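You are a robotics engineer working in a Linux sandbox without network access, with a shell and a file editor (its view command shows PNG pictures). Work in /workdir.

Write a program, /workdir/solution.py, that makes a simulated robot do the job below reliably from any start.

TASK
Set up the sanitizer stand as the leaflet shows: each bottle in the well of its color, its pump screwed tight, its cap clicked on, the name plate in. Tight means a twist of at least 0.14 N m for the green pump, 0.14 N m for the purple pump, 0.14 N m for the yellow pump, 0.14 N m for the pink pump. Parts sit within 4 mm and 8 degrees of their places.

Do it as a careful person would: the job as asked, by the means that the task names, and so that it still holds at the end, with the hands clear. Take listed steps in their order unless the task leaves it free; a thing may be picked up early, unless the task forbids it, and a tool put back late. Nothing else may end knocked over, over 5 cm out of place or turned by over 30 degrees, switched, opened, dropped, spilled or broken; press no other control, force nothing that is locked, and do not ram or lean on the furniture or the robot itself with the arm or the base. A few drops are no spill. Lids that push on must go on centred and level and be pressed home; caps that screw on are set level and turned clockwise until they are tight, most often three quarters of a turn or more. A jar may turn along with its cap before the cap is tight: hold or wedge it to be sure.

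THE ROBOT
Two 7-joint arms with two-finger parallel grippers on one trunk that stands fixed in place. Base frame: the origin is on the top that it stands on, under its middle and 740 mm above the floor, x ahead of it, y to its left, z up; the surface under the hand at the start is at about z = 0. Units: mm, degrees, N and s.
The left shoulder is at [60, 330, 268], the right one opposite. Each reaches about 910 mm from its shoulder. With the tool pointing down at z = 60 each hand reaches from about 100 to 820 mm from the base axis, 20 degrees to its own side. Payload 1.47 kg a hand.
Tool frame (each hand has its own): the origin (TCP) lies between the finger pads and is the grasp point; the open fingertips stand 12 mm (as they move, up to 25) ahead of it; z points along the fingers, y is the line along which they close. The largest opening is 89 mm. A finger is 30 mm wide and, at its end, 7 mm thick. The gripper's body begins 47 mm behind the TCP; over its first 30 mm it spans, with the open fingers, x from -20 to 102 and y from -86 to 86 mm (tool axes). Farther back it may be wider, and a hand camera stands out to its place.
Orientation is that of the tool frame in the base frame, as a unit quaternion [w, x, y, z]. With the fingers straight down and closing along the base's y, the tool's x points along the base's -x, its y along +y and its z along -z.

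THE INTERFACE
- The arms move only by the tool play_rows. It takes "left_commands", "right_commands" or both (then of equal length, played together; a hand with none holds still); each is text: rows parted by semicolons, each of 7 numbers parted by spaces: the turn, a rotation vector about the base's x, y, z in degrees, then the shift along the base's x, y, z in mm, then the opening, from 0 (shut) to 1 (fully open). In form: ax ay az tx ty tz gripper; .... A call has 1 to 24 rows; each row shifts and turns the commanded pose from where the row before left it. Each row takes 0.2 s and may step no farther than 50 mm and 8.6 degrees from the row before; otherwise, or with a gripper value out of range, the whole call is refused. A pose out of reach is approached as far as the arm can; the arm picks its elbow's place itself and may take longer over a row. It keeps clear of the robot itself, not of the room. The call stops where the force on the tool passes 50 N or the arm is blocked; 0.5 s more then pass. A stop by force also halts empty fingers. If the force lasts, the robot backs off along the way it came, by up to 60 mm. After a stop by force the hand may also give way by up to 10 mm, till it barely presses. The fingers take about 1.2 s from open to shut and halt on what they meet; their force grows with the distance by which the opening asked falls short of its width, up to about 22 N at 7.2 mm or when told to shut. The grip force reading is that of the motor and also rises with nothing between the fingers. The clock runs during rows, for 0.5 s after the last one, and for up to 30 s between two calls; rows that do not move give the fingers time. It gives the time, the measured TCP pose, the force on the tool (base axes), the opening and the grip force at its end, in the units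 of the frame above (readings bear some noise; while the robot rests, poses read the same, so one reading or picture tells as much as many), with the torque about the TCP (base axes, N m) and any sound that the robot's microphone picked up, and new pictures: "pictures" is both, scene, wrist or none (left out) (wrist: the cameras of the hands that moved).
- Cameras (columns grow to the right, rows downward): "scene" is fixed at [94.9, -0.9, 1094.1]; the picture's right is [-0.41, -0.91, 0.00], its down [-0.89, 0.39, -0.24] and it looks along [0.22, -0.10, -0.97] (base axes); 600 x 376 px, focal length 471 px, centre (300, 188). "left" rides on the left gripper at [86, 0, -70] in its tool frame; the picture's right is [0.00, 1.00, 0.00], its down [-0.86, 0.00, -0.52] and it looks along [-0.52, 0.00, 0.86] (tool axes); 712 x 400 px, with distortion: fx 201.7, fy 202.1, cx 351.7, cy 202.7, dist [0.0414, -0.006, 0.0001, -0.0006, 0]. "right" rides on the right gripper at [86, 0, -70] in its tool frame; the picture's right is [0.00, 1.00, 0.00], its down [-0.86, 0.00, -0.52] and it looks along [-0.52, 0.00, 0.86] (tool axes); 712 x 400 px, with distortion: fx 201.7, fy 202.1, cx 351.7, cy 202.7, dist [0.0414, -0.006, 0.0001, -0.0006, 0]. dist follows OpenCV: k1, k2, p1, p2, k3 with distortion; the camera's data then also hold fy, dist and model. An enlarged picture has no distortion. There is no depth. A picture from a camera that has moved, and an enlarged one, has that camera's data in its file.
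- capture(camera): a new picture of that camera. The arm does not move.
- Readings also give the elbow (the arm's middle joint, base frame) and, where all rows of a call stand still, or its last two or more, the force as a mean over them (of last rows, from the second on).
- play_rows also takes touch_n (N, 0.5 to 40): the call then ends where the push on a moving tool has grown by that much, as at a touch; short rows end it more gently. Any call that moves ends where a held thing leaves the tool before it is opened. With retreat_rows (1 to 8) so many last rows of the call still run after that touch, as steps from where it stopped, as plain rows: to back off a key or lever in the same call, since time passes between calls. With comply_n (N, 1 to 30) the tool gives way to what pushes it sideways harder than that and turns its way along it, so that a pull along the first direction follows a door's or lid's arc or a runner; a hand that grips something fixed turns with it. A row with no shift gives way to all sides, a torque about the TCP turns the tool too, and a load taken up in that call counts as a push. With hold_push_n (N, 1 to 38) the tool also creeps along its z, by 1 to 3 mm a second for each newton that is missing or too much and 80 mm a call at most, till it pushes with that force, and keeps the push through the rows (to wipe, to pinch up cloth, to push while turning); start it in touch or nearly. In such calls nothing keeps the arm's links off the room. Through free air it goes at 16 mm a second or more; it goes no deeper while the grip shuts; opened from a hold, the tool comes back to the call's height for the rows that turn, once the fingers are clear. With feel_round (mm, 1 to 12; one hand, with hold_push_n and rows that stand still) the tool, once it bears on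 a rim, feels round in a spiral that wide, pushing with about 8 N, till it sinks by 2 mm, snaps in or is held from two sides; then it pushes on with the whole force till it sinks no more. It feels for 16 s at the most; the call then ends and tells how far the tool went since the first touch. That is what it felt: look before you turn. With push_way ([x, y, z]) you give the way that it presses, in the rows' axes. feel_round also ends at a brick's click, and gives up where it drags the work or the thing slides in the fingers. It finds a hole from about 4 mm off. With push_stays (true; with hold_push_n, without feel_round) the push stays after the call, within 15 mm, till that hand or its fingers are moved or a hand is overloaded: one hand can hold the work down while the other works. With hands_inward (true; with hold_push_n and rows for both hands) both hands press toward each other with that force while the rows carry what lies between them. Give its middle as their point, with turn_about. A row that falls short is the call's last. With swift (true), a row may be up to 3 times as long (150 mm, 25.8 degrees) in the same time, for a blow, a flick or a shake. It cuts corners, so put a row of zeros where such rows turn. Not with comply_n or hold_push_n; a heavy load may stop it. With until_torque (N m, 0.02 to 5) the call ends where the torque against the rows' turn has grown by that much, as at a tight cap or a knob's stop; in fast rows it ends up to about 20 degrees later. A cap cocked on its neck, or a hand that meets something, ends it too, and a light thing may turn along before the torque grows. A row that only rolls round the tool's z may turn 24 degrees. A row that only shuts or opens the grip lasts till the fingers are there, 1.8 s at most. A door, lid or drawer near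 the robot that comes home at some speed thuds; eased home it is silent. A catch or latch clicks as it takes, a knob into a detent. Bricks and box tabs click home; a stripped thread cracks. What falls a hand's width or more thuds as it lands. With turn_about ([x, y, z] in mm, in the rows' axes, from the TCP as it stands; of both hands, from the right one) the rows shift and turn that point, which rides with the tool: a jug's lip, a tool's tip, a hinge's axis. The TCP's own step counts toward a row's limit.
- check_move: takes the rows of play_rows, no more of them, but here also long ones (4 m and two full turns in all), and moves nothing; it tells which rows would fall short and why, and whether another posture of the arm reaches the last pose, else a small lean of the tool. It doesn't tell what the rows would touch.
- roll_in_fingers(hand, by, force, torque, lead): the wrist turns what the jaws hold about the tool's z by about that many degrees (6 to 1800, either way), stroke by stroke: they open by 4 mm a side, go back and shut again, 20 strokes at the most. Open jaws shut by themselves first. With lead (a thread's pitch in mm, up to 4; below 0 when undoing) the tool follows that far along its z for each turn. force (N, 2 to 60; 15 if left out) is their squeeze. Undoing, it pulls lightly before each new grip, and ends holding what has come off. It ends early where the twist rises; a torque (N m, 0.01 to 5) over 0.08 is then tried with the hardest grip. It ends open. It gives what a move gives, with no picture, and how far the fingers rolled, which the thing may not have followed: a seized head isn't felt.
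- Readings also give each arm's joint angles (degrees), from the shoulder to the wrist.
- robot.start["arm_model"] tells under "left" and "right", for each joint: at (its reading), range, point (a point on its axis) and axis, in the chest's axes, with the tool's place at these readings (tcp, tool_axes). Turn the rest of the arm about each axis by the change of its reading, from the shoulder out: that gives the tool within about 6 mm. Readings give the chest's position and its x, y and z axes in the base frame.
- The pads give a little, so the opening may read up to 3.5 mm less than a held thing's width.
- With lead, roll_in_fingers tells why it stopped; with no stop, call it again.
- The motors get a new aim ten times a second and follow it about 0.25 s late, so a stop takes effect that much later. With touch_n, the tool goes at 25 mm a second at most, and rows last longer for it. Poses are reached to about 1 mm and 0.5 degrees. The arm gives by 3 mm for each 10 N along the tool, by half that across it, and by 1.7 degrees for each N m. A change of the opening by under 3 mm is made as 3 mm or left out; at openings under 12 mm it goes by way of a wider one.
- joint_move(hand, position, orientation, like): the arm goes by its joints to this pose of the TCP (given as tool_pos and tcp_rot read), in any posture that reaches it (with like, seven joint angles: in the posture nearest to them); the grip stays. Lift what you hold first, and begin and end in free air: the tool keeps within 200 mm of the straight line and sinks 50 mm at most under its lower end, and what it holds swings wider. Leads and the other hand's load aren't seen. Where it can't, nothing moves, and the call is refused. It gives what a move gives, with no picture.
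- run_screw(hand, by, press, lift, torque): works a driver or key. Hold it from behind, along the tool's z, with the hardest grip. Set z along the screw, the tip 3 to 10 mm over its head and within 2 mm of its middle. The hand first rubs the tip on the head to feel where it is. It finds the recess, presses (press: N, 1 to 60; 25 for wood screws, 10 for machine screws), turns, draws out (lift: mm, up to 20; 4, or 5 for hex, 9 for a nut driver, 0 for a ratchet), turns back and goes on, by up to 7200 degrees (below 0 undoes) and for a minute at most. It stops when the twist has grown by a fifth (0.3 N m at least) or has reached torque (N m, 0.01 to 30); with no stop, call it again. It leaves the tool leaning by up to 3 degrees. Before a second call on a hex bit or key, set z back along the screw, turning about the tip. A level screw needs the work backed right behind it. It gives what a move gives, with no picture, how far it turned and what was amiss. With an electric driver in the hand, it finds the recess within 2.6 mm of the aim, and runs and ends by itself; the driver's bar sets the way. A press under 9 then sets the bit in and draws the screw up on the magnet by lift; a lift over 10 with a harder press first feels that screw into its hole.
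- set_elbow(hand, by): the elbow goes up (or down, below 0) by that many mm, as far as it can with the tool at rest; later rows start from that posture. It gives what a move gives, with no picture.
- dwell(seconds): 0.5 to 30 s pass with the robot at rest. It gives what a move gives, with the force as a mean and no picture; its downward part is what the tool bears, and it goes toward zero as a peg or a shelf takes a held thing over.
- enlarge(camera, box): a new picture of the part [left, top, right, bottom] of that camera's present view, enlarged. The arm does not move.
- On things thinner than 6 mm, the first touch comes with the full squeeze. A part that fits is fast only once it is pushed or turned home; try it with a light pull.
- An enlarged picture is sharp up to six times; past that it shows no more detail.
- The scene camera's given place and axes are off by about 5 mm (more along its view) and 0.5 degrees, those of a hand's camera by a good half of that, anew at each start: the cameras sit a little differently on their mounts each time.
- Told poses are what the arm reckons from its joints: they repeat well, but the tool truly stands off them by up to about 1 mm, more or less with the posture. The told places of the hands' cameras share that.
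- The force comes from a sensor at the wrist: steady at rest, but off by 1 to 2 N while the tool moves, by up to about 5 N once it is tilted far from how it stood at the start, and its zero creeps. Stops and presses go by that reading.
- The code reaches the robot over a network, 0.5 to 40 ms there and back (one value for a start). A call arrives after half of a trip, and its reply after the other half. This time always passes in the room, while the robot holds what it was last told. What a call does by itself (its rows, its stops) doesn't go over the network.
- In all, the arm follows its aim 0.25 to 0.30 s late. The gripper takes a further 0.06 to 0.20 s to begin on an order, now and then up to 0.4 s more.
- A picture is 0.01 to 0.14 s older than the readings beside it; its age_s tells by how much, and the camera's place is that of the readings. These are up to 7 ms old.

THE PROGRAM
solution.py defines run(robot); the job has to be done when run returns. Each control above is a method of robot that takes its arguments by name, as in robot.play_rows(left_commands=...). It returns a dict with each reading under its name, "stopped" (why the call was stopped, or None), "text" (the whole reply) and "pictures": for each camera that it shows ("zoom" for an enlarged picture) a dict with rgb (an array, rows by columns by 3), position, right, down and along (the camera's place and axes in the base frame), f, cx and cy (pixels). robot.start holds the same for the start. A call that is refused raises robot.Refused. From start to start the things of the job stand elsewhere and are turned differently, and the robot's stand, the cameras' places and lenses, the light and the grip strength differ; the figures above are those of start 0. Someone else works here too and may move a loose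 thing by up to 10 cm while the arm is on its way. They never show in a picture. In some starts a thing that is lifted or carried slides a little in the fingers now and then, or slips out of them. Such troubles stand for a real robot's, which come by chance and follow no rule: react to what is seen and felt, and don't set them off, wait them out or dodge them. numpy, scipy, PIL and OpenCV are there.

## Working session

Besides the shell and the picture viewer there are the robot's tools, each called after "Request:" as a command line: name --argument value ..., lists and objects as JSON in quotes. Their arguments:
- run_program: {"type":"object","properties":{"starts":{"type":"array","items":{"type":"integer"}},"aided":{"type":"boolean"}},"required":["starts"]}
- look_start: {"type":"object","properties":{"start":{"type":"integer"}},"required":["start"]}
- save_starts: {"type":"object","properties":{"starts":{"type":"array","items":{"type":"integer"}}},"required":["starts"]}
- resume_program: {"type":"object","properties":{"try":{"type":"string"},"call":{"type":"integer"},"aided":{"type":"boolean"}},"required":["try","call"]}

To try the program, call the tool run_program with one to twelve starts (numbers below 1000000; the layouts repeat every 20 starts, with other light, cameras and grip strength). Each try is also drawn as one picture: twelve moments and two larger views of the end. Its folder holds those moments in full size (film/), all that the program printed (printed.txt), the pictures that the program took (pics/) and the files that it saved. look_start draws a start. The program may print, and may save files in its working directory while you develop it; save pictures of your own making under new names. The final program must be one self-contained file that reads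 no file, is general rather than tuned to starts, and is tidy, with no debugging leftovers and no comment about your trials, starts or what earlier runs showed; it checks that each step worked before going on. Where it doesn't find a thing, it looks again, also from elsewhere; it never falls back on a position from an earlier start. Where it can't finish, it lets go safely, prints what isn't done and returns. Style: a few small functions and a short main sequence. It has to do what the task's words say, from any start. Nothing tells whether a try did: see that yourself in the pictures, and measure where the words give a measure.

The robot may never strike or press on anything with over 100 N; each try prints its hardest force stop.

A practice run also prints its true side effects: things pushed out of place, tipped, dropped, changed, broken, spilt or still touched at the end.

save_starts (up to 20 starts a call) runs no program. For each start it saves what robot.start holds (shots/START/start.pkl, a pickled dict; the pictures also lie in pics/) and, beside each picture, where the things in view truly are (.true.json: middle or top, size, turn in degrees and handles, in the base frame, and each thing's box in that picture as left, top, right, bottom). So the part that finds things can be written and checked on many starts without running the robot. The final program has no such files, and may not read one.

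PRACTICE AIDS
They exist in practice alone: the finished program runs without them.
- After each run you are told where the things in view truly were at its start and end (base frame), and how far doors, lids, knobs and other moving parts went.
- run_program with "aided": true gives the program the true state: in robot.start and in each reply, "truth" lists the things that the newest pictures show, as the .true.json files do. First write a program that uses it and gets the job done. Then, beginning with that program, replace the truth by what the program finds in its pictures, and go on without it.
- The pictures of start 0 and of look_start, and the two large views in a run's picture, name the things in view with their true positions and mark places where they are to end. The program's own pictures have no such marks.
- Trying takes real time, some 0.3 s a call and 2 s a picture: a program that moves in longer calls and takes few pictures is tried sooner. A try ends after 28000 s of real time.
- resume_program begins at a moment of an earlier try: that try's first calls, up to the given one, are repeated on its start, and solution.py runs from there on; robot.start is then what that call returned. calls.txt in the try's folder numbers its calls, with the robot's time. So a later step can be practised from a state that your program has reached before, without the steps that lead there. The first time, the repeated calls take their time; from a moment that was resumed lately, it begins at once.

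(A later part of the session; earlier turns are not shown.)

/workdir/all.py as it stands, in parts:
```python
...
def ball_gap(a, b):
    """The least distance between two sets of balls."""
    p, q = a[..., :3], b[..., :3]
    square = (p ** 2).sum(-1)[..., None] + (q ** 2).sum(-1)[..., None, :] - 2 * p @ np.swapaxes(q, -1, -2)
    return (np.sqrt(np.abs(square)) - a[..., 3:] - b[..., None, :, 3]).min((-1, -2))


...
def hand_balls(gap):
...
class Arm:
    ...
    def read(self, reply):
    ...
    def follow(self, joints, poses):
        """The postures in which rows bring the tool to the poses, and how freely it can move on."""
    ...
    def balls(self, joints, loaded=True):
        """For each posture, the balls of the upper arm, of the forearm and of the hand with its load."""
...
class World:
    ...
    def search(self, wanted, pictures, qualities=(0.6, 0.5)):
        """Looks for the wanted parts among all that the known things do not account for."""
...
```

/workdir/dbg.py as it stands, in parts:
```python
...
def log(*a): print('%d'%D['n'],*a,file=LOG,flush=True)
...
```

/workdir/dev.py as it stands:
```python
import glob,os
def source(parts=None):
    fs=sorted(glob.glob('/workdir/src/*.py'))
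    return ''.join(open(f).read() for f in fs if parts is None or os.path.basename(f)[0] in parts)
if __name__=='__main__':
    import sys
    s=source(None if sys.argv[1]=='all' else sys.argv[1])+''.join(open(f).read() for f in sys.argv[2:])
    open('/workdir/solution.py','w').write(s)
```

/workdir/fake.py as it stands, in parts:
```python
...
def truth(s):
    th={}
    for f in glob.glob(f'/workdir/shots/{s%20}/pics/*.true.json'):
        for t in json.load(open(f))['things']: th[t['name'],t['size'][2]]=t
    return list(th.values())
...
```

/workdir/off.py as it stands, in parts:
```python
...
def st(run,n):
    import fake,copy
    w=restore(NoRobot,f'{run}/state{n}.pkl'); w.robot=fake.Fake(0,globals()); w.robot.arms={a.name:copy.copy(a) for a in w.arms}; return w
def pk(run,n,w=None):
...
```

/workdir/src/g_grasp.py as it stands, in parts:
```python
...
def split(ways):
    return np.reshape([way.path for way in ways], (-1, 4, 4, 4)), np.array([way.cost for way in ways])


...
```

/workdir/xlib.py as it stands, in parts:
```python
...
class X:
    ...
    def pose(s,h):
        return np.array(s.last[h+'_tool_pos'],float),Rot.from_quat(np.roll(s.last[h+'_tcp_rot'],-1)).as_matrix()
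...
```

Request:
run_program --starts '[1,4,8,13,17]' --aided true

```text
start 1: the program ran to its end; ended at 1174 s after 737 calls; force stops 0; side effects: none; picture: runs/028_start1/film.png
truly, at the start (base frame, mm): sanitizer stand middle [318.0, 35.0, 21.0], turned -89.0 degrees; aloe bottle middle [496.0, 455.0, 57.0], turned 88.0 degrees; lavender bottle middle [187.0, 24.0, 53.0], turned -87.0 degrees; lemon bottle middle [472.0, 362.0, 57.0], turned -172.0 degrees; rose bottle middle [164.0, 207.0, 53.0], turned 59.0 degrees; name plate middle [253.0, 350.0, 26.0], turned -90.0 degrees; green pump middle [295.0, -348.0, 18.0], turned 98.0 degrees; green dust cap middle [480.0, -181.0, 22.0], turned -110.0 degrees; purple pump middle [297.0, -284.0, 18.0], turned 103.0 degrees; purple dust cap middle [237.0, -173.0, 22.0], turned 33.0 degrees; yellow pump middle [372.0, -385.0, 17.0], turned -5.0 degrees; yellow dust cap middle [159.0, -80.0, 18.0], turned -160.0 degrees; pink pump middle [475.0, -266.0, 18.0], turned -135.0 degrees; pink dust cap middle [448.0, -77.0, 18.0], turned 137.0 degrees; parts tray middle [363.0, -260.0, 44.0], turned -90.0 degrees; sanitizer leaflet middle [633.0, 45.0, 133.0], turned -90.0 degrees
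truly, at the end (base frame, mm): sanitizer stand middle [318.0, 35.0, 21.0], turned -89.0 degrees; aloe bottle middle [327.0, 132.0, 69.0], turned -180.0 degrees; lavender bottle middle [328.0, 67.0, 69.0], turned -92.0 degrees; lemon bottle middle [329.0, 3.0, 69.0], turned -89.0 degrees; rose bottle middle [330.0, -61.0, 69.0], turned -1.0 degrees; name plate middle [279.0, 35.0, 36.0], turned 91.0 degrees; green pump middle [327.0, 132.0, 94.0], turned -113.0 degrees; green dust cap middle [327.0, 132.0, 145.0], turned -55.0 degrees; purple pump middle [328.0, 67.0, 94.0], turned -115.0 degrees; purple dust cap middle [399.0, 318.0, 22.0], turned -122.0 degrees; yellow pump middle [329.0, 3.0, 94.0], turned -137.0 degrees; yellow dust cap middle [329.0, 3.0, 145.0], turned -152.0 degrees; pink pump middle [330.0, -61.0, 94.0], turned 172.0 degrees; pink dust cap middle [330.0, -61.0, 145.0], turned 164.0 degrees; parts tray middle [363.0, -260.0, 44.0], turned -90.0 degrees
Setback: dropped.
Setback: dropped.
The green pump holds a twist of 0.24 N m.
The purple pump holds a twist of 0.24 N m.
The yellow pump holds a twist of 0.23 N m.
The pink pump holds a twist of 0.24 N m.
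Setback: dropped.
Setback: dropped.
Setback: dropped.
Setback: the fingers did not get the pink cap.
Setback: the purple cap does not go in.
Setback: the right arm has no free way.
Setback: there is no room for the fingers at the purple cap.
Setback: there is no room for the fingers at the purple cap.
Setback: there is no room for the fingers at the purple cap.
Setback: there is no room for the fingers at the purple cap.
Setback: there is no room for the fingers at the purple cap.
Setback: there is no room for the fingers at the purple cap.
Setback: there is no room for the fingers at the purple cap.
Setback: there is no room for the fingers at the purple cap.
Not done: purple cap

start 4: the program ran to its end; ended at 1274 s after 719 calls; force stops 0; side effects: none; picture: runs/028_start4/film.png
truly, at the start (base frame, mm): sanitizer stand middle [309.0, 96.0, 21.0], turned -99.0 degrees; aloe bottle middle [436.0, 77.0, 53.0], turned -26.0 degrees; lavender bottle middle [490.0, 399.0, 57.0], turned 126.0 degrees; lemon bottle middle [352.0, 442.0, 57.0], turned -36.0 degrees; rose bottle middle [137.0, 83.0, 53.0], turned 99.0 degrees; name plate middle [253.0, 400.0, 26.0], turned -90.0 degrees; green pump middle [283.0, -165.0, 28.0], turned 42.0 degrees; green dust cap middle [211.0, -125.0, 22.0], turned -42.0 degrees; purple pump middle [454.0, -295.0, 20.0], turned 111.0 degrees; purple dust cap middle [154.0, -194.0, 18.0], turned -5.0 degrees; yellow pump middle [458.0, -448.0, 15.0], turned -176.0 degrees; yellow dust cap middle [488.0, 7.0, 18.0], turned -51.0 degrees; pink pump middle [265.0, -29.0, 18.0], turned -1.0 degrees; pink dust cap middle [416.0, -231.0, 22.0], turned -35.0 degrees; parts tray middle [363.0, 400.0, 8.0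], turned -90.0 degrees; sanitizer leaflet middle [633.0, 95.0, 133.0], turned -90.0 degrees
truly, at the end (base frame, mm): sanitizer stand middle [309.0, 96.0, 21.0], turned -99.0 degrees; aloe bottle middle [335.0, 189.0, 69.0], turned -11.0 degrees; lavender bottle middle [325.0, 126.0, 69.0], turned 168.0 degrees; lemon bottle middle [315.0, 63.0, 69.0], turned 168.0 degrees; rose bottle middle [68.0, 234.0, 22.0], turned -156.0 degrees; name plate middle [401.0, 462.0, 6.0], turned 67.0 degrees; green pump middle [335.0, 189.0, 94.0], turned 73.0 degrees; green dust cap middle [335.0, 189.0, 145.0], turned -71.0 degrees; purple pump middle [325.0, 126.0, 94.0], turned -121.0 degrees; purple dust cap middle [141.0, -269.0, 15.0], turned -104.0 degrees; yellow pump middle [315.0, 63.0, 94.0], turned 35.0 degrees; yellow dust cap middle [315.0, 63.0, 145.0], turned -90.0 degrees; pink pump middle [265.0, -29.0, 18.0], turned -1.0 degrees; pink dust cap middle [416.0, -231.0, 22.0], turned -35.0 degrees; parts tray middle [330.0, -222.0, 44.0], turned -95.0 degrees; parts tray middle [363.0, 400.0, 8.0], turned -90.0 degrees
Setback: dropped.
Setback: the fingers did not get the pink bottle.
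Setback: dropped.
Setback: there is no room for the fingers at the pink bottle.
Setback: there is no room for the fingers at the pink bottle.
Setback: there is no room for the fingers at the pink bottle.
Setback: there is no room for the fingers at the pink bottle.
Setback: there is no room for the fingers at the pink bottle.
Setback: there is no room for the fingers at the pink bottle.
Setback: there is no room for the fingers at the pink bottle.
Setback: there is no room for the fingers at the pink bottle.
Setback: there is no room for the fingers at the pink bottle.
Setback: there is no room for the fingers at the pink bottle.
Setback: the green pump does not go in.
The green pump holds a twist of 0.25 N m.
The purple pump holds a twist of 0.25 N m.
The yellow pump holds a twist of 0.23 N m.
Setback: dropped.
Setback: dropped.
Setback: there is no room for the fingers at the purple cap.
Setback: there is no room for the fingers at the purple cap.
Setback: there is no room for the fingers at the purple cap.
Setback: there is no room for the fingers at the purple cap.
Setback: there is no room for the fingers at the purple cap.
Setback: there is no room for the fingers at the purple cap.
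Setback: there is no room for the fingers at the purple cap.
Setback: there is no room for the fingers at the purple cap.
Setback: there is no room for the fingers at the purple cap.
Setback: there is no room for the fingers at the purple cap.
Setback: dropped.
Setback: there is no room for the fingers at the teal plate.
Setback: there is no room for the fingers at the teal plate.
Setback: there is no room for the fingers at the teal plate.
Setback: there is no room for the fingers at the teal plate.
Setback: there is no room for the fingers at the teal plate.
Setback: there is no room for the fingers at the teal plate.
Setback: there is no room for the fingers at the teal plate.
Setback: there is no room for the fingers at the teal plate.
Setback: there is no room for the fingers at the teal plate.
Setback: there is no room for the fingers at the teal plate.
Setback: there is no room for the fingers at the teal plate.
Not done: pink bottle, pink pump, purple cap, pink cap, teal plate

start 8: the program ran to its end; ended at 1557 s after 944 calls; force stops 0; side effects: none; picture: runs/028_start8/film.png
truly, at the start (base frame, mm): sanitizer stand middle [338.0, 95.0, 21.0], turned -90.0 degrees; aloe bottle middle [175.0, 190.0, 53.0], turned -119.0 degrees; lavender bottle middle [335.0, 355.0, 57.0], turned -111.0 degrees; lemon bottle middle [438.0, 190.0, 53.0], turned -139.0 degrees; rose bottle middle [471.0, 375.0, 57.0], turned -133.0 degrees; name plate middle [232.0, 406.0, 26.0], turned -86.0 degrees; green pump middle [280.0, -181.0, 18.0], turned -165.0 degrees; green dust cap middle [206.0, 99.0, 18.0], turned 100.0 degrees; purple pump middle [434.0, -361.0, 51.0], turned -123.0 degrees; purple dust cap middle [476.0, -193.0, 22.0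], turned -140.0 degrees; yellow pump middle [470.0, -290.0, 18.0], turned -175.0 degrees; yellow dust cap middle [276.0, -380.0, 18.0], turned 180.0 degrees; pink pump middle [494.0, 6.0, 24.0], turned 93.0 degrees; pink dust cap middle [278.0, -303.0, 22.0], turned 113.0 degrees; parts tray middle [363.0, -210.0, 44.0], turned -90.0 degrees; sanitizer leaflet middle [633.0, 95.0, 133.0], turned -90.0 degrees
truly, at the end (base frame, mm): sanitizer stand middle [338.0, 95.0, 21.0], turned -90.0 degrees; aloe bottle middle [349.0, 191.0, 69.0], turned -3.0 degrees; lavender bottle middle [349.0, 127.0, 69.0], turned -92.0 degrees; lemon bottle middle [349.0, 63.0, 69.0], turned -92.0 degrees; rose bottle middle [349.0, -1.0, 69.0], turned 178.0 degrees; name plate middle [211.0, 411.0, 13.0], turned -86.0 degrees; green pump middle [349.0, 191.0, 94.0], turned -148.0 degrees; green dust cap middle [269.0, 134.0, 15.0], turned 90.0 degrees; purple pump middle [349.0, 127.0, 94.0], turned -95.0 degrees; purple dust cap middle [349.0, 127.0, 145.0], turned -79.0 degrees; yellow pump middle [349.0, 63.0, 94.0], turned -130.0 degrees; yellow dust cap middle [349.0, 63.0, 145.0], turned 134.0 degrees; pink pump middle [349.0, -1.0, 94.0], turned 17.0 degrees; pink dust cap middle [361.0, -399.0, 18.0], turned 22.0 degrees; parts tray middle [363.0, -210.0, 44.0], turned -90.0 degrees; parts tray middle [342.0, 414.0, 8.0], turned -86.0 degrees
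Setback: dropped.
Setback: dropped.
Setback: the fingers did not get the yellow bottle.
Setback: the fingers did not get the green bottle.
Setback: the left arm has no free way.
Setback: play_rows was refused: row 1 steps farther than a row can; nothing moved.
The green pump holds a twist of 0.25 N m.
The purple pump holds a twist of 0.23 N m.
The yellow pump holds a twist of 0.23 N m.
The pink pump holds a twist of 0.24 N m.
Setback: dropped.
Setback: the fingers did not get the purple cap.
Setback: dropped.
Setback: dropped.
Setback: there is no room for the fingers at the green cap.
Setback: the pink cap does not go in.
Setback: the right arm has no free way.
Setback: there is no room for the fingers at the green cap.
Setback: there is no room for the fingers at the green cap.
Setback: there is no room for the fingers at the green cap.
Setback: there is no room for the fingers at the pink cap.
Setback: there is no room for the fingers at the green cap.
Setback: there is no room for the fingers at the pink cap.
Setback: there is no room for the fingers at the green cap.
Setback: there is no room for the fingers at the pink cap.
Setback: there is no room for the fingers at the green cap.
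Setback: there is no room for the fingers at the pink cap.
Setback: there is no room for the fingers at the green cap.
Setback: there is no room for the fingers at the pink cap.
Setback: there is no room for the fingers at the green cap.
Setback: there is no room for the fingers at the pink cap.
Setback: there is no room for the fingers at the green cap.
Setback: there is no room for the fingers at the pink cap.
Setback: there is no room for the fingers at the green cap.
Setback: there is no room for the fingers at the pink cap.
Setback: dropped.
Setback: there is no room for the fingers at the teal plate.
Setback: there is no room for the fingers at the teal plate.
Setback: there is no room for the fingers at the teal plate.
Setback: there is no room for the fingers at the teal plate.
Setback: there is no room for the fingers at the teal plate.
Setback: there is no room for the fingers at the teal plate.
Setback: there is no room for the fingers at the teal plate.
Setback: there is no room for the fingers at the teal plate.
Setback: there is no room for the fingers at the teal plate.
Setback: there is no room for the fingers at the teal plate.
Setback: there is no room for the fingers at the teal plate.
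Not done: green cap, pink cap, teal plate

start 13: the program ran to its end; ended at 1529 s after 887 calls; force stops 0; side effects: none; picture: runs/028_start13/film.png
truly, at the start (base frame, mm): sanitizer stand middle [330.0, 52.0, 21.0], turned -86.0 degrees; aloe bottle middle [411.0, 360.0, 57.0], turned 95.0 degrees; lavender bottle middle [334.0, 273.0, 57.0], turned -61.0 degrees; lemon bottle middle [430.0, 435.0, 57.0], turned 19.0 degrees; rose bottle middle [202.0, 137.0, 53.0], turned 21.0 degrees; name plate middle [230.0, 339.0, 26.0], turned -87.0 degrees; green pump middle [334.0, -288.0, 53.0], turned 125.0 degrees; green dust cap middle [450.0, 112.0, 18.0], turned -84.0 degrees; purple pump middle [500.0, -505.0, 16.0], turned 128.0 degrees; purple dust cap middle [242.0, -342.0, 22.0], turned 31.0 degrees; yellow pump middle [296.0, -227.0, 18.0], turned -155.0 degrees; yellow dust cap middle [467.0, -19.0, 18.0], turned 151.0 degrees; pink pump middle [463.0, -222.0, 18.0], turned 135.0 degrees; pink dust cap middle [195.0, -62.0, 18.0], turned -91.0 degrees; parts tray middle [349.0, -249.0, 44.0], turned -84.0 degrees; sanitizer leaflet middle [633.0, 45.0, 133.0], turned -90.0 degrees
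truly, at the end (base frame, mm): sanitizer stand middle [331.0, 52.0, 21.0], turned -86.0 degrees; aloe bottle middle [335.0, 148.0, 69.0], turned 94.0 degrees; lavender bottle middle [339.0, 85.0, 69.0], turned -89.0 degrees; lemon bottle middle [344.0, 20.0, 69.0], turned 4.0 degrees; rose bottle middle [478.0, 76.0, 22.0], turned -113.0 degrees; name plate middle [230.0, 339.0, 26.0], turned -87.0 degrees; green pump middle [335.0, 148.0, 94.0], turned 6.0 degrees; green dust cap middle [432.0, 140.0, 18.0], turned -87.0 degrees; purple pump middle [339.0, 85.0, 94.0], turned -94.0 degrees; purple dust cap middle [242.0, -342.0, 22.0], turned 31.0 degrees; yellow pump middle [344.0, 20.0, 94.0], turned 88.0 degrees; yellow dust cap middle [361.0, 539.0, 18.0], turned 171.0 degrees; pink pump middle [470.0, 355.0, 20.0], turned -153.0 degrees; pink dust cap middle [195.0, -62.0, 18.0], turned -91.0 degrees; parts tray middle [349.0, -249.0, 44.0], turned -84.0 degrees
e left arm has no free way.
Setback: the left arm has no free way.
Setback: the left arm has no free way.
Setback: the left arm has no free way.
Setback: the left arm has no free way.
Setback: the left arm has no free way.
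Setback: the left arm has no free way.
Setback: the left arm has no free way.
Setback: the left arm has no free way.
Setback: the left arm has no free way.
Setback: the left arm has no free way.
Setback: the left arm has no free way.
Setback: the left arm has no free way.
Setback: the left arm has no free way.
Setback: the left arm has no free way.
Setback: the left arm has no free way.
Setback: the left arm has no free way.
Setback: the left arm has no free way.
Setback: the left arm has no free way.
Setback: the left arm has no free way.
Setback: the left arm has no free way.
Setback: the left arm has no free way.
Setback: the left arm has no free way.
Setback: the left arm has no free way.
Setback: the left arm has no free way.
Setback: the left arm has no free way.
Setback: the left arm has no free way.
Setback: the left arm has no free way.
Setback: the left arm has no free way.
Setback: the left arm has no free way.
Setback: the left arm has no free way.
Setback: the left arm has no free way.
Setback: the left arm has no free way.
Setback: there is no room for the fingers at the yellow bottle.
Setback: there is no room for the fingers at the yellow bottle.
Setback: there is no room for the fingers at the yellow bottle.
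Setback: there is no room for the fingers at the yellow bottle.
Setback: there is no room for the fingers at the yellow bottle.
Setback: there is no room for the fingers at the yellow bottle.
Setback: there is no room for the fingers at the pink bottle.
Setback: there is no room for the fingers at the yellow bottle.
Setback: there is no room for the fingers at the pink bottle.
Setback: there is no room for the fingers at the yellow bottle.
Setback: there is no room for the fingers at the pink bottle.
Setback: there is no room for the fingers at the yellow bottle.
Setback: there is no room for the fingers at the pink bottle.
Setback: there is no room for the fingers at the yellow bottle.
Setback: there is no room for the fingers at the pink bottle.
Setback: there is no room for the fingers at the yellow bottle.
Setback: there is no room for the fingers at the pink bottle.
The purple pump holds a twist of 0.23 N m.
Not done: yellow bottle, pink bottle, pink pump, green cap, purple cap, yellow cap, pink cap, teal plate

start 17: the program ran to its end; ended at 1779 s after 982 calls; force stops 0; side effects: none; picture: runs/028_start17/film.png
truly, at the start (base frame, mm): sanitizer stand middle [304.0, -57.0, 21.0], turned -92.0 degrees; aloe bottle middle [81.0, 226.0, 53.0], turned 142.0 degrees; lavender bottle middle [418.0, 57.0, 53.0], turned -136.0 degrees; lemon bottle middle [407.0, 351.0, 57.0], turned -132.0 degrees; rose bottle middle [439.0, -43.0, 53.0], turned 142.0 degrees; name plate middle [203.0, 250.0, 26.0], turned -90.0 degrees; green pump middle [429.0, -264.0, 20.0], turned -136.0 degrees; green dust cap middle [194.0, -366.0, 22.0], turned 1.0 degrees; purple pump middle [496.0, -86.0, 47.0], turned -158.0 degrees; purple dust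 cap middle [415.0, -370.0, 22.0], turned 155.0 degrees; yellow pump middle [328.0, -489.0, 73.0], turned -113.0 degrees; yellow dust cap middle [298.0, -573.0, 18.0], turned -45.0 degrees; pink pump middle [244.0, -55.0, 42.0], turned 88.0 degrees; pink dust cap middle [274.0, -305.0, 22.0], turned -107.0 degrees; sanitizer leaflet middle [583.0, -55.0, 133.0], turned -90.0 degrees; parts tray middle [292.0, -362.0, 44.0], turned -89.0 degrees
truly, at the end (base frame, mm): sanitizer stand middle [304.0, -57.0, 21.0], turned -92.0 degrees; aloe bottle middle [318.0, 39.0, 69.0], turned -93.0 degrees; lavender bottle middle [316.0, -25.0, 69.0], turned 177.0 degrees; lemon bottle middle [314.0, -89.0, 69.0], turned 177.0 degrees; rose bottle middle [474.0, -279.0, 27.0], turned 12.0 degrees; name plate middle [148.0, 123.0, 12.0], turned 121.0 degrees; green pump middle [318.0, 39.0, 94.0], turned 97.0 degrees; green dust cap middle [318.0, 39.0, 145.0], turned 13.0 degrees; purple pump middle [316.0, -25.0, 94.0], turned 163.0 degrees; purple dust cap middle [316.0, -25.0, 145.0], turned 158.0 degrees; yellow pump middle [314.0, -89.0, 94.0], turned -39.0 degrees; yellow dust cap middle [314.0, -89.0, 145.0], turned 9.0 degrees; pink pump middle [358.0, 224.0, 20.0], turned 69.0 degrees; pink dust cap middle [274.0, -305.0, 22.0], turned -107.0 degrees; parts tray middle [292.0, -362.0, 44.0], turned -89.0 degrees
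Setback: the fingers did not get the green bottle.
Setback: dropped.
Setback: dropped.
Setback: there is no room for the fingers at the green bottle.
Setback: something has been moved.
Setback: the fingers did not get the green bottle.
Setback: the fingers did not get the green bottle.
Setback: there is no room for the fingers at the pink bottle.
Setback: the fingers did not get the green bottle.
Setback: dropped.
Setback: the fingers did not get the green bottle.
Setback: there is no room for the fingers at the pink bottle.
Setback: the fingers did not get the green bottle.
Setback: there is no room for the fingers at the pink bottle.
Setback: the left arm has no free way.
Setback: there is no room for the fingers at the pink bottle.
Setback: the fingers did not get the green bottle.
Setback: there is no room for the fingers at the pink bottle.
Setback: the fingers did not get the green bottle.
Setback: there is no room for the fingers at the pink bottle.
Setback: there is no room for the fingers at the pink bottle.
Setback: there is no room for the fingers at the pink bottle.
The yellow pump holds a twist of 0.24 N m.
Setback: the fingers did not get the purple pump.
The green pump holds a twist of 0.23 N m.
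Setback: something has been moved.
The purple pump holds a twist of 0.24 N m.
Setback: dropped.
Setback: something has been moved.
Setback: dropped.
Setback: there is no room for the fingers at the teal plate.
Setback: there is no room for the fingers at the teal plate.
Setback: there is no room for the fingers at the teal plate.
Setback: there is no room for the fingers at the teal plate.
Setback: there is no room for the fingers at the teal plate.
Setback: there is no room for the fingers at the teal plate.
Setback: there is no room for the fingers at the teal plate.
Setback: there is no room for the fingers at the teal plate.
Not done: pink bottle, pink pump, pink cap, teal plate
```

```bash
cd /workdir; cat >> dbg.py <<'E'
import builtins
def print(*a,**k):
    if k or not str(a[0]).startswith(('Setback','The green pump h','The pink pump h','The yellow pump h','The purple pump h')): builtins.print(*a,**k)
    else: log('PRINT',*a)
E
cat > DR <<'E'
#!/usr/bin/env python3
# DR run : drops and where they truly landed
import sys,glob,re,ast
N={'green':'aloe','purple':'lavender','yellow':'lemon','pink':'rose'}
for d in sorted(glob.glob('/workdir/runs/'+sys.argv[1]+'*')):
    T=[(int(l.split(' ',1)[0]),ast.literal_eval(l.split(' ',1)[1])) for l in open(d+'/truth.txt')]
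    for l in open(d+'/log.txt'):
        if ' DROP ' in l:
            n=int(l.split()[0]); k,c=ast.literal_eval(re.search(r'\(.*?\)',l)[0]); name={'bottle':'%s bottle'%N.get(c),'pump':c+' pump','cap':c+' dust cap','plate':'name plate'}[k]
            t=next((t[name] for m,t in T if m>n+2 and name in t),None)
            print(d.split('start')[1],n,c,k,re.sub(r'\.\d?| +',lambda m:' ' if m[0][0]==' ' else '',l.split(')')[1].split(']')[0]),'->',t and [[round(x) for x in t[0]],t[1],t[2]])
E
chmod +x DR; ./DR 028; grep -h "out of reach" runs/028_*/all.txt | sed 's/.*as the arm can: //' | sed 's/row[s]* [0-9, -]*//g; s/[0-9.]* mm//; s/[0-9.]* deg//' | sort | uniq -c | sort -rn | head -8 | cut -c1-250
```

```text
1 54 green bottle  [494 454 159 -> [[420, 413, 26], 127.0, 90]
1 96 yellow bottle  [483 257 152 -> [[481, 259, 57], 154.0, 0]
1 476 green cap  [ 479 -180 103  -> [[479, -181, 22], -103.0, 0]
1 494 purple cap  [ 256 -145 234 -> [[231, -96, 18], 76.0, 180]
1 512 yellow cap  [241 -24 234 -> [[241, -25, 18], -156.0, 0]
13 75 purple bottle  [333 272 96 -> [[334, 271, 57], -62.0, 0]
13 119 pink bottle  [270 11 160 -> [[125, 41, 22], 53.0, 90]
17 70 purple bottle  [418 58 194 -> [[418, 57, 53], -147.0, 0]
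17 114 pink bottle  [ 358 -150 163 -> [[474, -279, 27], 12.0, 90]
17 261 purple cap  [523 116 265 -> [[414, 202, 19], 152.0, 90]
17 749 green cap  [ 228 -354 236 -> [[228, -354, 22], -2.0, 0]
17 875 teal plate  [253 92 245 -> [[148, 123, 12], 121.0, 100]
4 94 yellow bottle  [351 441 177 -> [[413, 400, 26], 169.0, 90]
4 151 pink bottle  [168 94 200 -> [[68, 234, 22], -156.0, 90]
4 465 green cap  [319 124 233 -> [[325, 126, 144], -93.0, 0]
4 530 purple cap  [ 153 -193 150 -> [[141, -269, 15], -104.0, 90]
4 619 teal plate  [274 232 344  -> [[401, 462, 6], 67.0, 90]
8 54 green bottle  [173 191 127 -> [[197, 262, 32], -3.0, 78]
8 73 purple bottle  [336 354 111 -> [[336, 356, 57], -112.0, 0]
8 501 green cap  [292 140 233 -> [[269, 134, 15], 90.0, 89]
8 539 yellow cap  [ 275 -380 192 -> [[276, -380, 18], 179.0, 0]
8 557 pink cap  [ 358 -141 236 -> [[340, -108, 22], 97.0, 180]
8 842 teal plate  [247 396 156 -> [[211, 411, 13], -86.0, 111]
      9 (: the arm would meet the robot's body; short by  and rees) | stops so far: 1
      8 (: the arm would meet the robot's body; short by  and rees)
      4 
      1 (: the arm would meet the robot's body; short by  and rees) | stopped in (left hand): the force on the tool changed by as much as was asked (hand on the robot's body); the commanded pose now lies on the row's line, as far along as the tool go
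```

```bash
cd /workdir && grep -H "robot's body" runs/028_*/all.txt | sed "s/runs.028_start//; s/.all.txt//; s/ F .*as the arm can//; s/the arm would meet the robot's body//; s/  */ /g" | cut -c1-120; grep "take green bottle l\|take green bottle r" runs/028_start17/log.txt | sed 's/  */ /g' | cut -c1-110;  grep -B6 "was refused" runs/028_start8/log.txt | cut -c1-150
```

```text
17:48 l play 6 [ 81.3 224.5 97.9] gap 53.9: row 3 (row 3: ; short by 9.0 mm and 0.0 degrees)
17:175 l play 6 [ 85.5 223.2 83.2] gap 53.9: row 1 (row 1: ; short by 16.0 mm and 0.0 degrees)
17:216 l play 6 [ 83.3 224.2 100. ] gap 53.9: row 3 (row 3: ; short by 10.0 mm and 0.0 degrees)
17:239 l play 6 [ 84.7 224.5 101.2] gap 53.9: row 2 (row 2: ; short by 11.0 mm and 0.0 degrees)
17:278 r play 6 [ 85.4 223.6 84.5] gap 53.6: row 1 (row 1: ; short by 18.0 mm and 0.0 degrees)
17:303 r play 6 [ 85.3 223.4 94.9] gap 53.6: row 2 (row 2: ; short by 6.0 mm and 0.0 degrees)
17:325 l play [ 87.5 214.3 202.3] gap 0.0: row 5 (row 5: ; short by 21.0 mm and 8.0 degrees)
17:380 l play [-39.1 296.2 179.2] gap 31.9: row 13 (row 13: ; short by 15.0 mm and 0.0 degrees)
8:129 l play 6 [200.3 281.5 108. ] gap 53.6: row 1 (row 1: ; short by 14.0 mm and 0.0 degrees) | stopped in row 1 (left 
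8:130 l play [200.4 281.4 108. ] gap 54.0 F [2.2 0.2 0.1] T [0.0, 0.1, -0.12] stops so far: 1 | stopped in row 1 (left h
8:187 l play [206.6 289. 129.1] gap 54.0: row 8 (row 8: ; short by 6.0 mm and 2.0 degrees) | stops so far: 1
8:188 l play [201.5 283.9 141.1] gap 54.0: row 8 (row 8: ; short by 27.0 mm and 2.0 degrees) | stops so far: 1
8:190 l play [201.6 284.2 141.3] gap 54.0: row 1 (row 1: ; short by 33.0 mm and 2.0 degrees) | stops so far: 1
8:191 l play [203.1 287. 140.4] gap 54.0: row 9 (row 9: ; short by 7.0 mm and 1.0 degrees) | stops so far: 1
8:193 l play [200.3 289. 141.2] gap 54.0: row 9 (row 9: ; short by 13.0 mm and 2.0 degrees) | stops so far: 1
8:198 l play [202.1 293.8 144. ] gap 54.0: row 4 (row 4: ; short by 21.0 mm and 1.0 degrees) | stops so far: 1
8:200 l play [202.1 294.1 144.2] gap 54.0: row 1 (row 1: ; short by 38.0 mm and 1.0 degrees) | stops so far: 1
8:201 l play [204.7 288.5 133.7] gap 54.0: row 10 (row 10: ; short by 16.0 mm and 1.0 degrees) | stops so far: 1
8:203 l play [196.3 276.3 187.2] gap 54.0: row 3 (row 3: ; short by 11.0 mm and 4.0 degrees) | stops so far: 1
43 take green bottle left cost 10.0 tilt 60 slant 60 [ 81.5 224. 138.8] [ 81.5 224. 68.8] [105s sim 71]
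169 take green bottle left cost 13.5 tilt 80 slant 80 [ 85.7 222.8 137. ] [ 85.7 222.8 67. ] [337s sim 310]
211 take green bottle left cost 6.1 tilt 40 slant 40 [ 83.9 224. 140.3] [ 83.9 224. 70.3] [405s sim 392]
232 take green bottle left cost 6.8 tilt 40 slant 40 [ 84.3 224.6 140.3] [ 84.3 224.6 70.3] [452s sim 440]
271 take green bottle right cost 6.8 tilt 80 slant 80 [ 85.7 223.2 137. ] [ 85.7 223.2 67. ] [544s sim 534]
297 take green bottle right cost 12.4 tilt 60 slant 60 [ 84.8 223.5 138.8] [ 84.8 223.5 68.8] [594s sim 595]
321 take green bottle left cost 14.6 tilt 20 slant 20 [ 77.4 221.4 185.1] [ 77.4 221.4 115.1] [638s sim 646]
338 take green bottle left cost 14.5 tilt 20 slant 20 [ 80.4 220.1 185.1] [ 80.4 220.1 115.1] [677s sim 691]
365 take green bottle left cost 14.1 tilt 20 slant 20 [ 83.3 220.2 185.1] [ 83.3 220.2 115.1] [715s sim 737]
391 take green bottle left cost 17.2 tilt 20 slant 20 [ 82.9 220.3 185.1] [ 82.9 220.3 115.1] [750s sim 783]
184   fit check yellow bottle q 0.92 n 75 [ 0.   0.  -0.1  0.4  0.5  0. ] at [348.9  62.8  16. ] err [-0.1 -0.2  0. ]
184 advance green bottle [297s sim 280]
184 take green bottle left cost 11.2 tilt 20 slant 58 [199.5 281.9 108.7] [197.5 281.9  38.7] [299s sim 280]
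200   SETBACK take the left arm has no free way
200 advance green bottle [323s sim 314]
200 take green bottle left cost 13.2 tilt 20 slant 58 [199.5 281.9 108.7] [197.5 281.9  38.7] [325s sim 314]
205   SETBACK take play_rows was refused: row 1 steps farther than a row can; nothing moved
```

```bash
cd /workdir && cat > /tmp/d6.py <<'E'
exec(open('/workdir/off.py').read())
def last(run,n,pre): return max(k for k in (int(f.split('/'+pre)[-1][:-4]) for f in glob.glob(f'/workdir/runs/{run}/{pre}[0-9]*.pkl')) if k<n)
for run,n,h,at in [('027_start2',129,0,(152.7,259.6,111.6)),('028_start17',48,0,(81.3,224.5,97.9)),('028_start17',175,0,(85.5,223.2,83.2)),('028_start17',216,0,(83.3,224.2,100)),('028_start17',239,0,(84.7,224.5,101.2)),('028_start17',278,1,(85.4,223.6,84.5)),('028_start17',303,1,(85.3,223.4,94.9)),('028_start8',129,0,(200.3,281.5,108))]:
    w=st(run,last(run,n,'state')); p=pk(run,last(run,n,'p'),w); a=w.arms[h]; P=a.pose.copy(); P[:3,3]=at; q=a.joints[None]
    for _ in range(3): q,e=a.follow(q,P[None])
    up,fo,ha=a.balls(q); L=w.arms[0]; base=L.balls(q if h==0 else L.joints[None])[0]
    d=norm(ha[0,:,None,:3]-base[0,None,:,:3],axis=2)-ha[0,:,None,3]-base[0,None,:,3]; i,j=np.unravel_index(d.argmin(),d.shape)
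    print(n,q[0,0],'gap %.0f'%d.min(),'hand ball',hand_balls(round(a.gap))[i],'at',ha[0,i,:3]-(60,330,0),'base ball',j,base[0,j,:3]-(60,330,0),'fore %.0f'%ball_gap(fo[:,-25:],base)[0])
for n in (127,):
    p=pk('028_start17',last('028_start17',48,'p')-1); q=pk('028_start17',last('028_start17',278,'p')-1); cv2.imwrite('/workdir/v/m.png',np.vstack([p.rgb,q.rgb])[...,::-1])
E
python3 /tmp/d6.py
```

```text
129 42.685403546034856 gap 30 hand ball [ 0.  34.   8.1  7. ] at [ 63.4 -51.7 107.6] base ball 2 [ -0.    0.  130.1] fore 41
48 6.40003765373398 gap 22 hand ball [-12.  -30.5  18.6   3.5] at [ 22.6 -67.9  99.3] base ball 1 [ 0.  0. 84.] fore 60
175 -63.34648010669234 gap 24 hand ball [12.  30.5 18.6  3.5] at [ 28.  -70.2  91.8] base ball 1 [ 0.  0. 84.] fore 82
216 14.816938173471156 gap 22 hand ball [-12.  -30.5  18.6   3.5] at [ 25.3 -68.7  93.5] base ball 1 [ 0. -0. 84.] fore 35
239 122.85288303257776 gap 23 hand ball [12.  30.5 18.6  3.5] at [ 26.5 -68.4  94.7] base ball 1 [ 0.  0. 84.] fore 57
278 33.40674898471041 gap 24 hand ball [12.  30.5 18.6  3.5] at [ 28.2 -69.8  93.1] base ball 1 [-0.  0. 84.] fore 144
303 37.2817915113944 gap 23 hand ball [-12.  -30.5  18.6   3.5] at [ 26.  -68.9  96. ] base ball 1 [ 0.  0. 84.] fore 125
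129 14.586961332025997 gap 24 hand ball [  0.   64.3 -55.    8. ] at [ 79.3   1.6 138.5] base ball 2 [  0.1  -0.1 130. ] fore 46
```

View /workdir/v/m.png

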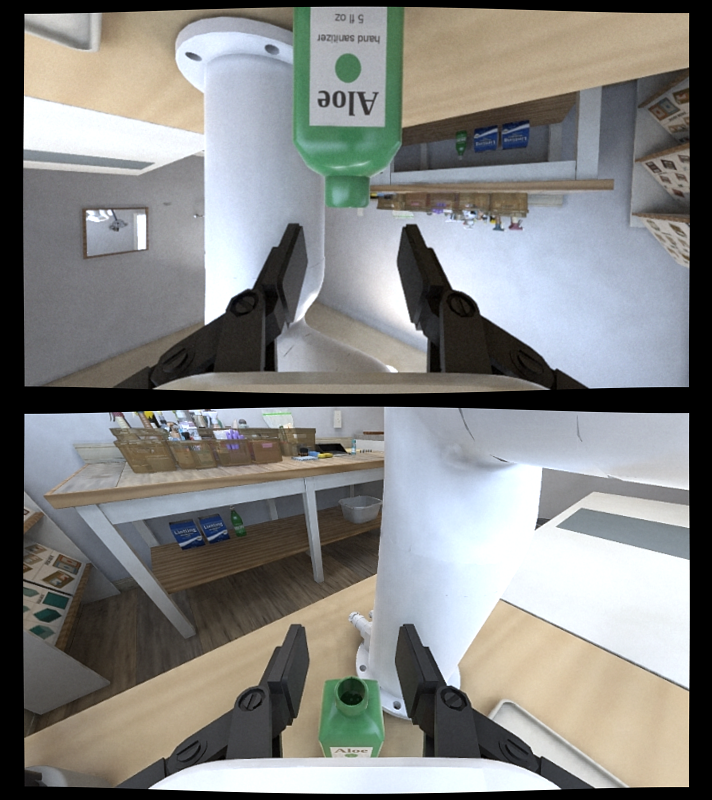

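```bash
cd /workdir && A(){ awk -v a=$2 -v b=$3 '$1+0>=a && $1+0<=b' runs/$1/all.txt | sed 's/stopped in row [0-9]* ([a-z]* hand): //; s/  */ /g; s/ T \[[^]]*\]//' | cut -c1-100; }; A 028_start17 325 332; A 028_start17 368 376; X="fit check\|PRINT" ./G 028_start17 338 420 | cut -c1-125; echo; X="fit check\|PRINT\|advance" ./G 028_start13 119 400 | cut -c1-125 | head -40
```

```text
325 l play [ 87.5 214.3 202.3] gap 0.0 F [ 1.3 -0.4 0.2] left hand out of reach, approached as far a
326 l set_ -34.5 [ 87.5 214.3 202.3] gap 0.0 F [ 1.3 -0.1 0.1] left hand out of reach, approached as
327 l set_ -64.5 [ 87.5 214.3 202.3] gap 0.0 F [ 1.3 -0.2 0.2] left hand out of reach, approached as
328 l set_ -64.5 [ 87.5 214.3 202.3] gap 0.0 F [ 1.6 -0.1 0.1] left hand out of reach, approached as
329 l set_ -34.5 [ 87.5 214.3 202.3] gap 0.0 F [ 1.5 -0.1 0.3] left hand out of reach, approached as
330 l play [301.3 363.2 330.1] gap 0.0 F [ 1.5 -0.1 0. ] 
331 l play [219.6 607.8 366.6] gap 0.0 F [1.4 0. 0. ] 
332 r play [ 474.7 -296.2 207.6] gap 53.6 F [0.2 1.6 0. ] 
368 l play [ 82.9 220.8 185.2] gap 31.9 F [1.5 0.2 0.1] 
369 l play [ 83.2 220.6 185.4] gap 31.9 F [ 1.6 -0.2 -0.1] 
372 l play 6 [ 83.5 220.1 135. ] gap 31.9 F [ 1.4 0. -0.2] 
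373 l play 6 [ 84.1 220.6 118.1] gap 31.9 F [1.7 0.1 0.5] the force on the tool changed by as much a
374 l play [ 84.1 220.7 118.1] gap 31.9 F [1.6 0. 0.4] 
375 l play [ 83.8 220.7 135.9] gap 31.9 F [ 1.6 0.3 -0.2] 
376 l play [ 82.9 220.8 184.8] gap 31.9 F [ 1.7 0.2 -0.1] 
338 take green bottle left cost 14.5 tilt 20 slant 20 [80.4 220.1 185.1] [80.4 220.1 115.1] [677s sim 691]
346 fit take green bottle q 0.81 n 108 [0 0 -0.4 0.2 -0.4 0.] at [81.4 226 -2.] err [0.4 0 -2.]
348  l play 6 [80.1 219.6 118.1] gap 31.9 F [1.3 0.1 1.6] touch 
351 SETBACK take the fingers did not get the green bottle
351 find ('bottle', 'green') [691s sim 714]
357 fit find green bottle q 0.93 n 171 [0 0.4 1.1 -0.6 0 1.9] at [80.9 226 -0.1] err [0.2 0 -0.1]
357 advance pink bottle [698s sim 721]
357 make_room pink bottle [698s sim 721]
357 SETBACK make_room there is no room for the fingers at the pink bottle
357 find ('bottle', 'pink') [698s sim 721]
364 fit find pink bottle q 0.78 n 214 [0.1 -0.3 0 0 0.5 0.4] at [484.6 -330 27.3] err [-0.6 0.8 0.3] tilt 90
364 advance green bottle [708s sim 733]
365 take green bottle left cost 14.1 tilt 20 slant 20 [83.3 220.2 185.1] [83.3 220.2 115.1] [715s sim 737]
371 fit take green bottle q 0.83 n 97 [0 0 -0.4 0.4 0.3 0.] at [81.3 226.3 -2.] err [0.3 0.3 -2.]
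373  l play 6 [84.1 220.6 118.1] gap 31.9 F [1.7 0.1 0.5] touch 
376 SETBACK take the fingers did not get the green bottle
376 find ('bottle', 'green') [727s sim 758]
383 fit find green bottle q 0.87 n 162 [0 0.4 -0.2 -0.7 -0.2 1.3] at [80.5 226.1 -0.7] err [0 0.1 -0.7]
383 advance pink bottle [736s sim 767]
383 make_room pink bottle [736s sim 767]
383 SETBACK make_room there is no room for the fingers at the pink bottle
383 find ('bottle', 'pink') [736s sim 767]
390 fit find pink bottle q 0.75 n 268 [-0.3 -0.3 0.4 0.2 -0.2 0.3] at [484.8 -330.2 27.1] err [-0.8 0.6 -0.2] tilt 90
390 advance green bottle [745s sim 780]
391 take green bottle left cost 17.2 tilt 20 slant 20 [82.9 220.3 185.1] [82.9 220.3 115.1] [750s sim 783]
398 fit take green bottle q 0.81 n 98 [0 0 0 0.6 -0.1 0.] at [81.1 226 -2.] err [0.1 0 -2.]
400  l play 6 [83.5 220.1 117.9] gap 31.9 F [1.7 0.4 0.9] touch 
404 insert left [763s sim 804]
406 fit measure_hold green bottle q 0.83 n 102 [0 -0.6 0 -0.3 0 1.7] at [319 39.6 83.6] err [0.4 1 0.6]
411 fit aim stand q 0.80 n 391 [0 0 0.4 0.2 0.1 -0.] at [316 -56.1 -0.] err [1 1.2 -0.]
415  l play 4 [322 45.1 135.1] gap 21.7 F [1.3 0.3 0.4] touch 
420 advance pink bottle [792s sim 830]
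420 make_room pink bottle [792s sim 830]
420 SETBACK make_room there is no room for the fingers at the pink bottle
420 find ('bottle', 'pink') [792s sim 830]

119 DROP ('bottle', 'pink') [270.2 11.1 160.1] [0 0 1.]
120  l play [269.8 12.6 278.3] gap 28.8 F [-0.5 -0.3 0.2] heard: thud thud
121 SETBACK insert dropped
121 find ('bottle', 'pink') [211s sim 194]
127 fit find pink bottle q 0.00 n 1 [0 0 0 0 0 0.] at [269.9 11 160.1] err [144.8 -29.3 191.1] tilt 90
127 take purple bottle left cost 15.1 tilt 20 slant 20 [337.7 277 189.1] [337.7 277 119.1] [224s sim 203]
133 fit take purple bottle q 0.74 n 130 [0 0 -0.2 -0.6 -0.9 0.] at [333.8 270.8 2.] err [-0.2 -0.2 -2.]
135  l play 6 [338.2 275.2 122.5] gap 31.9 F [-0.4 -0.1 1.6] touch 
138 SETBACK take the fingers did not get the purple bottle
138 find ('bottle', 'purple') [236s sim 222]
144 fit find purple bottle q 0.92 n 243 [0 0 0.2 0.7 0.8 1.9] at [334.4 271.6 3.9] err [0.4 0.6 -0.1]
144 make_room pink bottle [243s sim 228]
145 take pink bottle right cost 10.2 tilt 100 slant 10 [117.1 29.2 152.2] [116.5 29.6 27.2] [250s sim 234]
150 fit take pink bottle q 0.81 n 97 [-0.2 -0.4 0 0.1 -0.5 0.] at [156.7 82.8 21.6] err [0 -0.7 -0.4] tilt 90
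155 put_aside right [262s sim 253]
158 fit measure_hold pink bottle q 0.45 n 52 [0 0 0 -0.6 0 -1.] at [323.4 -471.1 93.3] err [0.8 0.2 0.1] tilt 90
162  r play 3 [375.7 -427.9 26.7] gap 44.0 F [-0.4 -0.2 0.1] touch 
167 take purple bottle left cost 13.5 tilt 0 slant 0 [334.4 271.6 190.2] [334.4 271.6 120.2] [281s sim 275]
171 fit take purple bottle q 0.88 n 92 [0 0 0.1 -0.3 0.3 0.] at [334.2 271.9 2.] err [0.2 0.9 -2.]
176 insert left [290s sim 289]
178 fit measure_hold purple bottle q 0.88 n 66 [0 2.9 0 6.8 0 1.7] at [338.7 78 84.2] err [-0.4 -0.5 1.1] tilt 3
183 fit measure_hold purple bottle q 0.88 n 67 [0 -0.1 0 0 0 -0.6] at [339.4 86.5 86.5] err [0.4 0.5 0.5]
185 fit aim stand q 0.91 n 233 [0 0 0.5 0 0 0.] at [341.2 53.6 -0.] err [0.3 0.7 -0.]
188  l play 4 [338.6 85.8 137.] gap 20.9 F [-0.7 0.3 0.8] touch 
193 make_room pink bottle [324s sim 318]
193 take pink bottle right cost 2.6 tilt 80 slant 10 [377.7 -426.6 97.8] [377.5 -426.4 27.8] [325s sim 318]
197 fit take pink bottle q 0.83 n 108 [0.5 -0.7 0 -0.9 -1 0.] at [323.7 -471.6 21.8] err [0.3 -0.6 0.4] tilt 90
203 put_aside right [335s sim 334]
206 fit measure_hold pink bottle q 0.60 n 75 [0 3.1 0 -3.5 0 6.6] at [377.3 344.9 69.8] err [0.4 -0.3 -1.3] tilt 3
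211 fit measure_hold pink bottle q 0.61 n 75 [0 0.1 0 -0.2 0 0.5] at [379.6 340.1 73.1] err [0.7 -0.1 -0.9]
214  r play 3 [384.2 333.7 76.7] gap 44.0 F [-0.4 -0.5 0.3] touch 
218 take pink bottle left cost 14.0 tilt 20 slant 20 [380.2 346.2 190.3] [380.2 346.2 120.3] [366s sim 365]
222 fit take pink bottle q 0.84 n 132 [0 0 0.1 -0.6 -0.4 0.] at [379.8 339.4 2.] err [-0.2 -0.6 -2.]
225  l play 6 [379.6 346.9 122.1] gap 32.3 F [-0.8 -0.1 1.5] touch 
229 SETBACK take the fingers did not get the pink bottle
229 find ('bottle', 'pink') [375s sim 380]
235 fit find pink bottle q 0.89 n 231 [0.3 -0.1 0.2 0.3 1 1.6] at [380.1 340.4 3.6] err [0 0.2 -0.4]
235 take pink bottle left cost 13.5 tilt 0 slant 0 [380.1 340.4 190.2] [380.1 340.4 120.2] [385s sim 387]
239 fit take pink bottle q 0.88 n 93 [0 0 0.1 -0.4 -0.7 0.] at [379.7 339.7 2.] err [-0.3 -0.3 -2.]
244 insert left [394s sim 402]
```

```bash
cd /workdir && n=$(grep -m1 "no free way" runs/028_start13/log.txt | cut -d' ' -f1); echo $n; X="fit check\|PRINT" ./G 028_start13 $((n-45)) $((n+3)) | cut -c1-135 | head -32;  X="fit check\|PRINT\|advance" ./G 028_start13 244 268 | cut -c1-135
```

```text
629
598 advance pink pump [984s sim 1041]
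598 take pink pump left cost 7.4 tilt 45 slant 26 [344.9 -41.4 212.3] [344.9 -41.4 142.3] [999s sim 1041]
602 fit take pink pump q 0.38 n 82 [-0.1 0.2 -0.2 -0.1 -0.2 -0.] at [351.6 -41.7 128.] err [25.7 -0.2 17.1]
607 insert left [1013s sim 1067]
609 fit measure_hold pink pump q 0.20 n 51 [0 -0.1 0 0 0 -0.1] at [348.8 -42.3 251.4] err [23.8 8.8 -18.1] tilt 71
614 fit measure_hold pink pump q 0.36 n 59 [0 -0.3 0 0.1 0 0.3] at [349.1 -42.5 250.8] err [27.3 9.5 -40.7] tilt 98
619 fit measure_hold pink pump q 0.28 n 66 [0 1.3 0 0.2 0 0.9] at [347.5 -42.2 251.6] err [21.9 14.5 -47.9] tilt 107
626 fit measure_hold pink pump q 0.20 n 74 [0 -1.3 0 0.2 0 -0.3] at [348.4 -42.7 250.5] err [-29.1 -9.8 -51.] tilt 117
629 SETBACK insert the part does not stay in the fingers
629 advance pink pump [1064s sim 1110]
629 put_aside left [1064s sim 1110]
629 SETBACK put_aside the left arm has no free way
629 advance pink pump [1064s sim 1110]
629 insert left [1064s sim 1110]
629 SETBACK insert the left arm has no free way
629 advance pink pump [1064s sim 1110]
629 insert left [1064s sim 1110]
629 SETBACK insert the left arm has no free way
629 advance pink pump [1064s sim 1110]
629 insert left [1064s sim 1110]
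629 SETBACK insert the left arm has no free way
629 advance pink pump [1064s sim 1110]
629 put_aside left [1064s sim 1110]
629 SETBACK put_aside the left arm has no free way
629 advance pink pump [1064s sim 1110]
629 insert left [1064s sim 1110]
629 SETBACK insert the left arm has no free way
629 advance pink pump [1064s sim 1110]
629 insert left [1064s sim 1110]
629 SETBACK insert the left arm has no free way
629 advance pink pump [1064s sim 1110]
629 insert left [1064s sim 1110]
244 insert left [394s sim 402]
246 fit measure_hold pink bottle q 0.90 n 65 [0 0.5 0 1.1 0 -1.2] at [348.6 -42 87.1] err [-0.1 0.1 0.1]
251 fit aim stand q 0.92 n 174 [0 0 -0.5 -0.1 -0.6 -0.] at [341.1 53 -0.] err [0.2 0.1 -0.]
255  l play 4 [349.1 -41.8 133.1] gap 22.0 F [-0.4 0.1 0.9] touch 
260 take purple pump right cost 9.5 tilt 75 slant 15 [521.9 -488.3 101.2] [521.9 -488.3 31.2] [429s sim 433]
264 fit take purple pump q 0.87 n 103 [0.1 -0.1 0 -0.7 -0.3 -0.] at [518 -491.1 16.] err [-0.7 -0.4 -0.1] tilt 90
```

```bash
cd /workdir && grep "pink\|SETBACK\|review" runs/028_start13/log.txt | awk '$1>255 && $1<600' | grep -v "PRINT\|advance" | sed 's/  */ /g' | cut -c1-135; ./G 028_start13 470 492 | grep play | cut -c1-100; ./F 028_start13 602 609 613 614 619 626
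```

```text
259 fit check pink bottle q 0.91 n 69 [-0. 0. 0. 0.2 0.3 0. ] at [348.4 -42.4 16. ] err [-0.6 -0.4 0. ]
338 take pink pump right cost 12.3 tilt 75 slant 10 [ 483.1 -202.9 165.2] [ 483.1 -202.9 40.2] [553s sim 572]
342 fit take pink pump q 0.90 n 108 [-0.5 0.4 -0. -0.2 0.2 -0. ] at [ 480.5 -205.2 20.7] err [0.9 0.3 0.9] tilt 86
349 fit measure_hold pink pump q 0.40 n 65 [-0. 0.1 -0. -0.1 0. 0.5] at [348.5 -41.9 250.1] err [ 0.3 0.1 -0.4]
362 fit check pink pump q 0.26 n 49 [-0. -0. 0. -0.6 0.7 0. ] at [348.3 -42.2 126. ] err [ 0.3 -0.2 -0.5]
362 SETBACK insert the pink pump is not in its place
362 find ('pump', 'pink') [594s sim 616]
368 fit find pink pump q 0.58 n 104 [-0.4 -0.1 0. -0.2 0.4 -0.1] at [348.7 -42.5 125.9] err [ 0.8 -0.7 -0.6]
371 fit find pink pump q 0.64 n 154 [-0.2 -0.1 0.1 -0.2 0.4 -0. ] at [348.7 -42.4 126. ] err [ 0.7 -0.5 -0.5]
377 fit find pink pump q 0.53 n 29 [ 0.2 -0.1 -0. -0.4 0.1 0.2] at [348.5 -42.8 126.2] err [ 0.5 -0.7 -0.3]
381 fit find pink pump q 0.53 n 29 [ 0.2 -0.1 -0. -0.4 0.1 0.2] at [348.5 -42.8 126.2] err [ 0.5 -0.7 -0.3]
389 fit find pink pump q 0.00 n 0 [0. 0. 0. 0. 0. 0.] at [348.9 -42.8 126. ] err [ 0.9 -0.8 -0.5]
392 fit find pink pump q 0.00 n 0 [0. 0. 0. 0. 0. 0.] at [348.9 -42.8 126. ] err [ 0.9 -0.8 -0.5]
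399 fit find pink pump q 0.00 n 0 [0. 0. 0. 0. 0. 0.] at [348.9 -42.8 126. ] err [ 0.9 -0.8 -0.5]
402 fit find pink pump q 0.50 n 3 [-0.2 0.4 -0. -0.4 0.2 0.8] at [348.5 -42.7 126.8] err [ 0.3 -0.8 0.3]
510 make_room pink pump [833s sim 872]
510 SETBACK make_room there is no room for the fingers at the pink pump
510 find ('pump', 'pink') [844s sim 872]
516 fit find pink pump q 0.31 n 141 [ 0.9 -0.1 -0.2 0.3 -0.6 0.8] at [348.6 -39.8 129.2] err [-4.1 -8.7 5.9]
520 fit find pink pump q 0.27 n 226 [ 1.4 -0.6 0. 0.6 -1.1 0.9] at [348.9 -40.3 129.2] err [-3.5 -9. 5.8]
526 fit find pink pump q 0.43 n 50 [ 5.7 -7.6 3.1 -1.6 -4.5 -0.1] at [346.7 -43.6 128.2] err [ -2.7 -10.9 3.7]
530 fit find pink pump q 0.38 n 52 [ 5.6 -6. 3.8 -1.2 -4.7 0. ] at [347. -43.9 128.4] err [ -2.8 -11.3 4. ]
598 take pink pump left cost 7.4 tilt 45 slant 26 [344.9 -41.4 212.3] [344.9 -41.4 142.3] [999s sim 1041]
```

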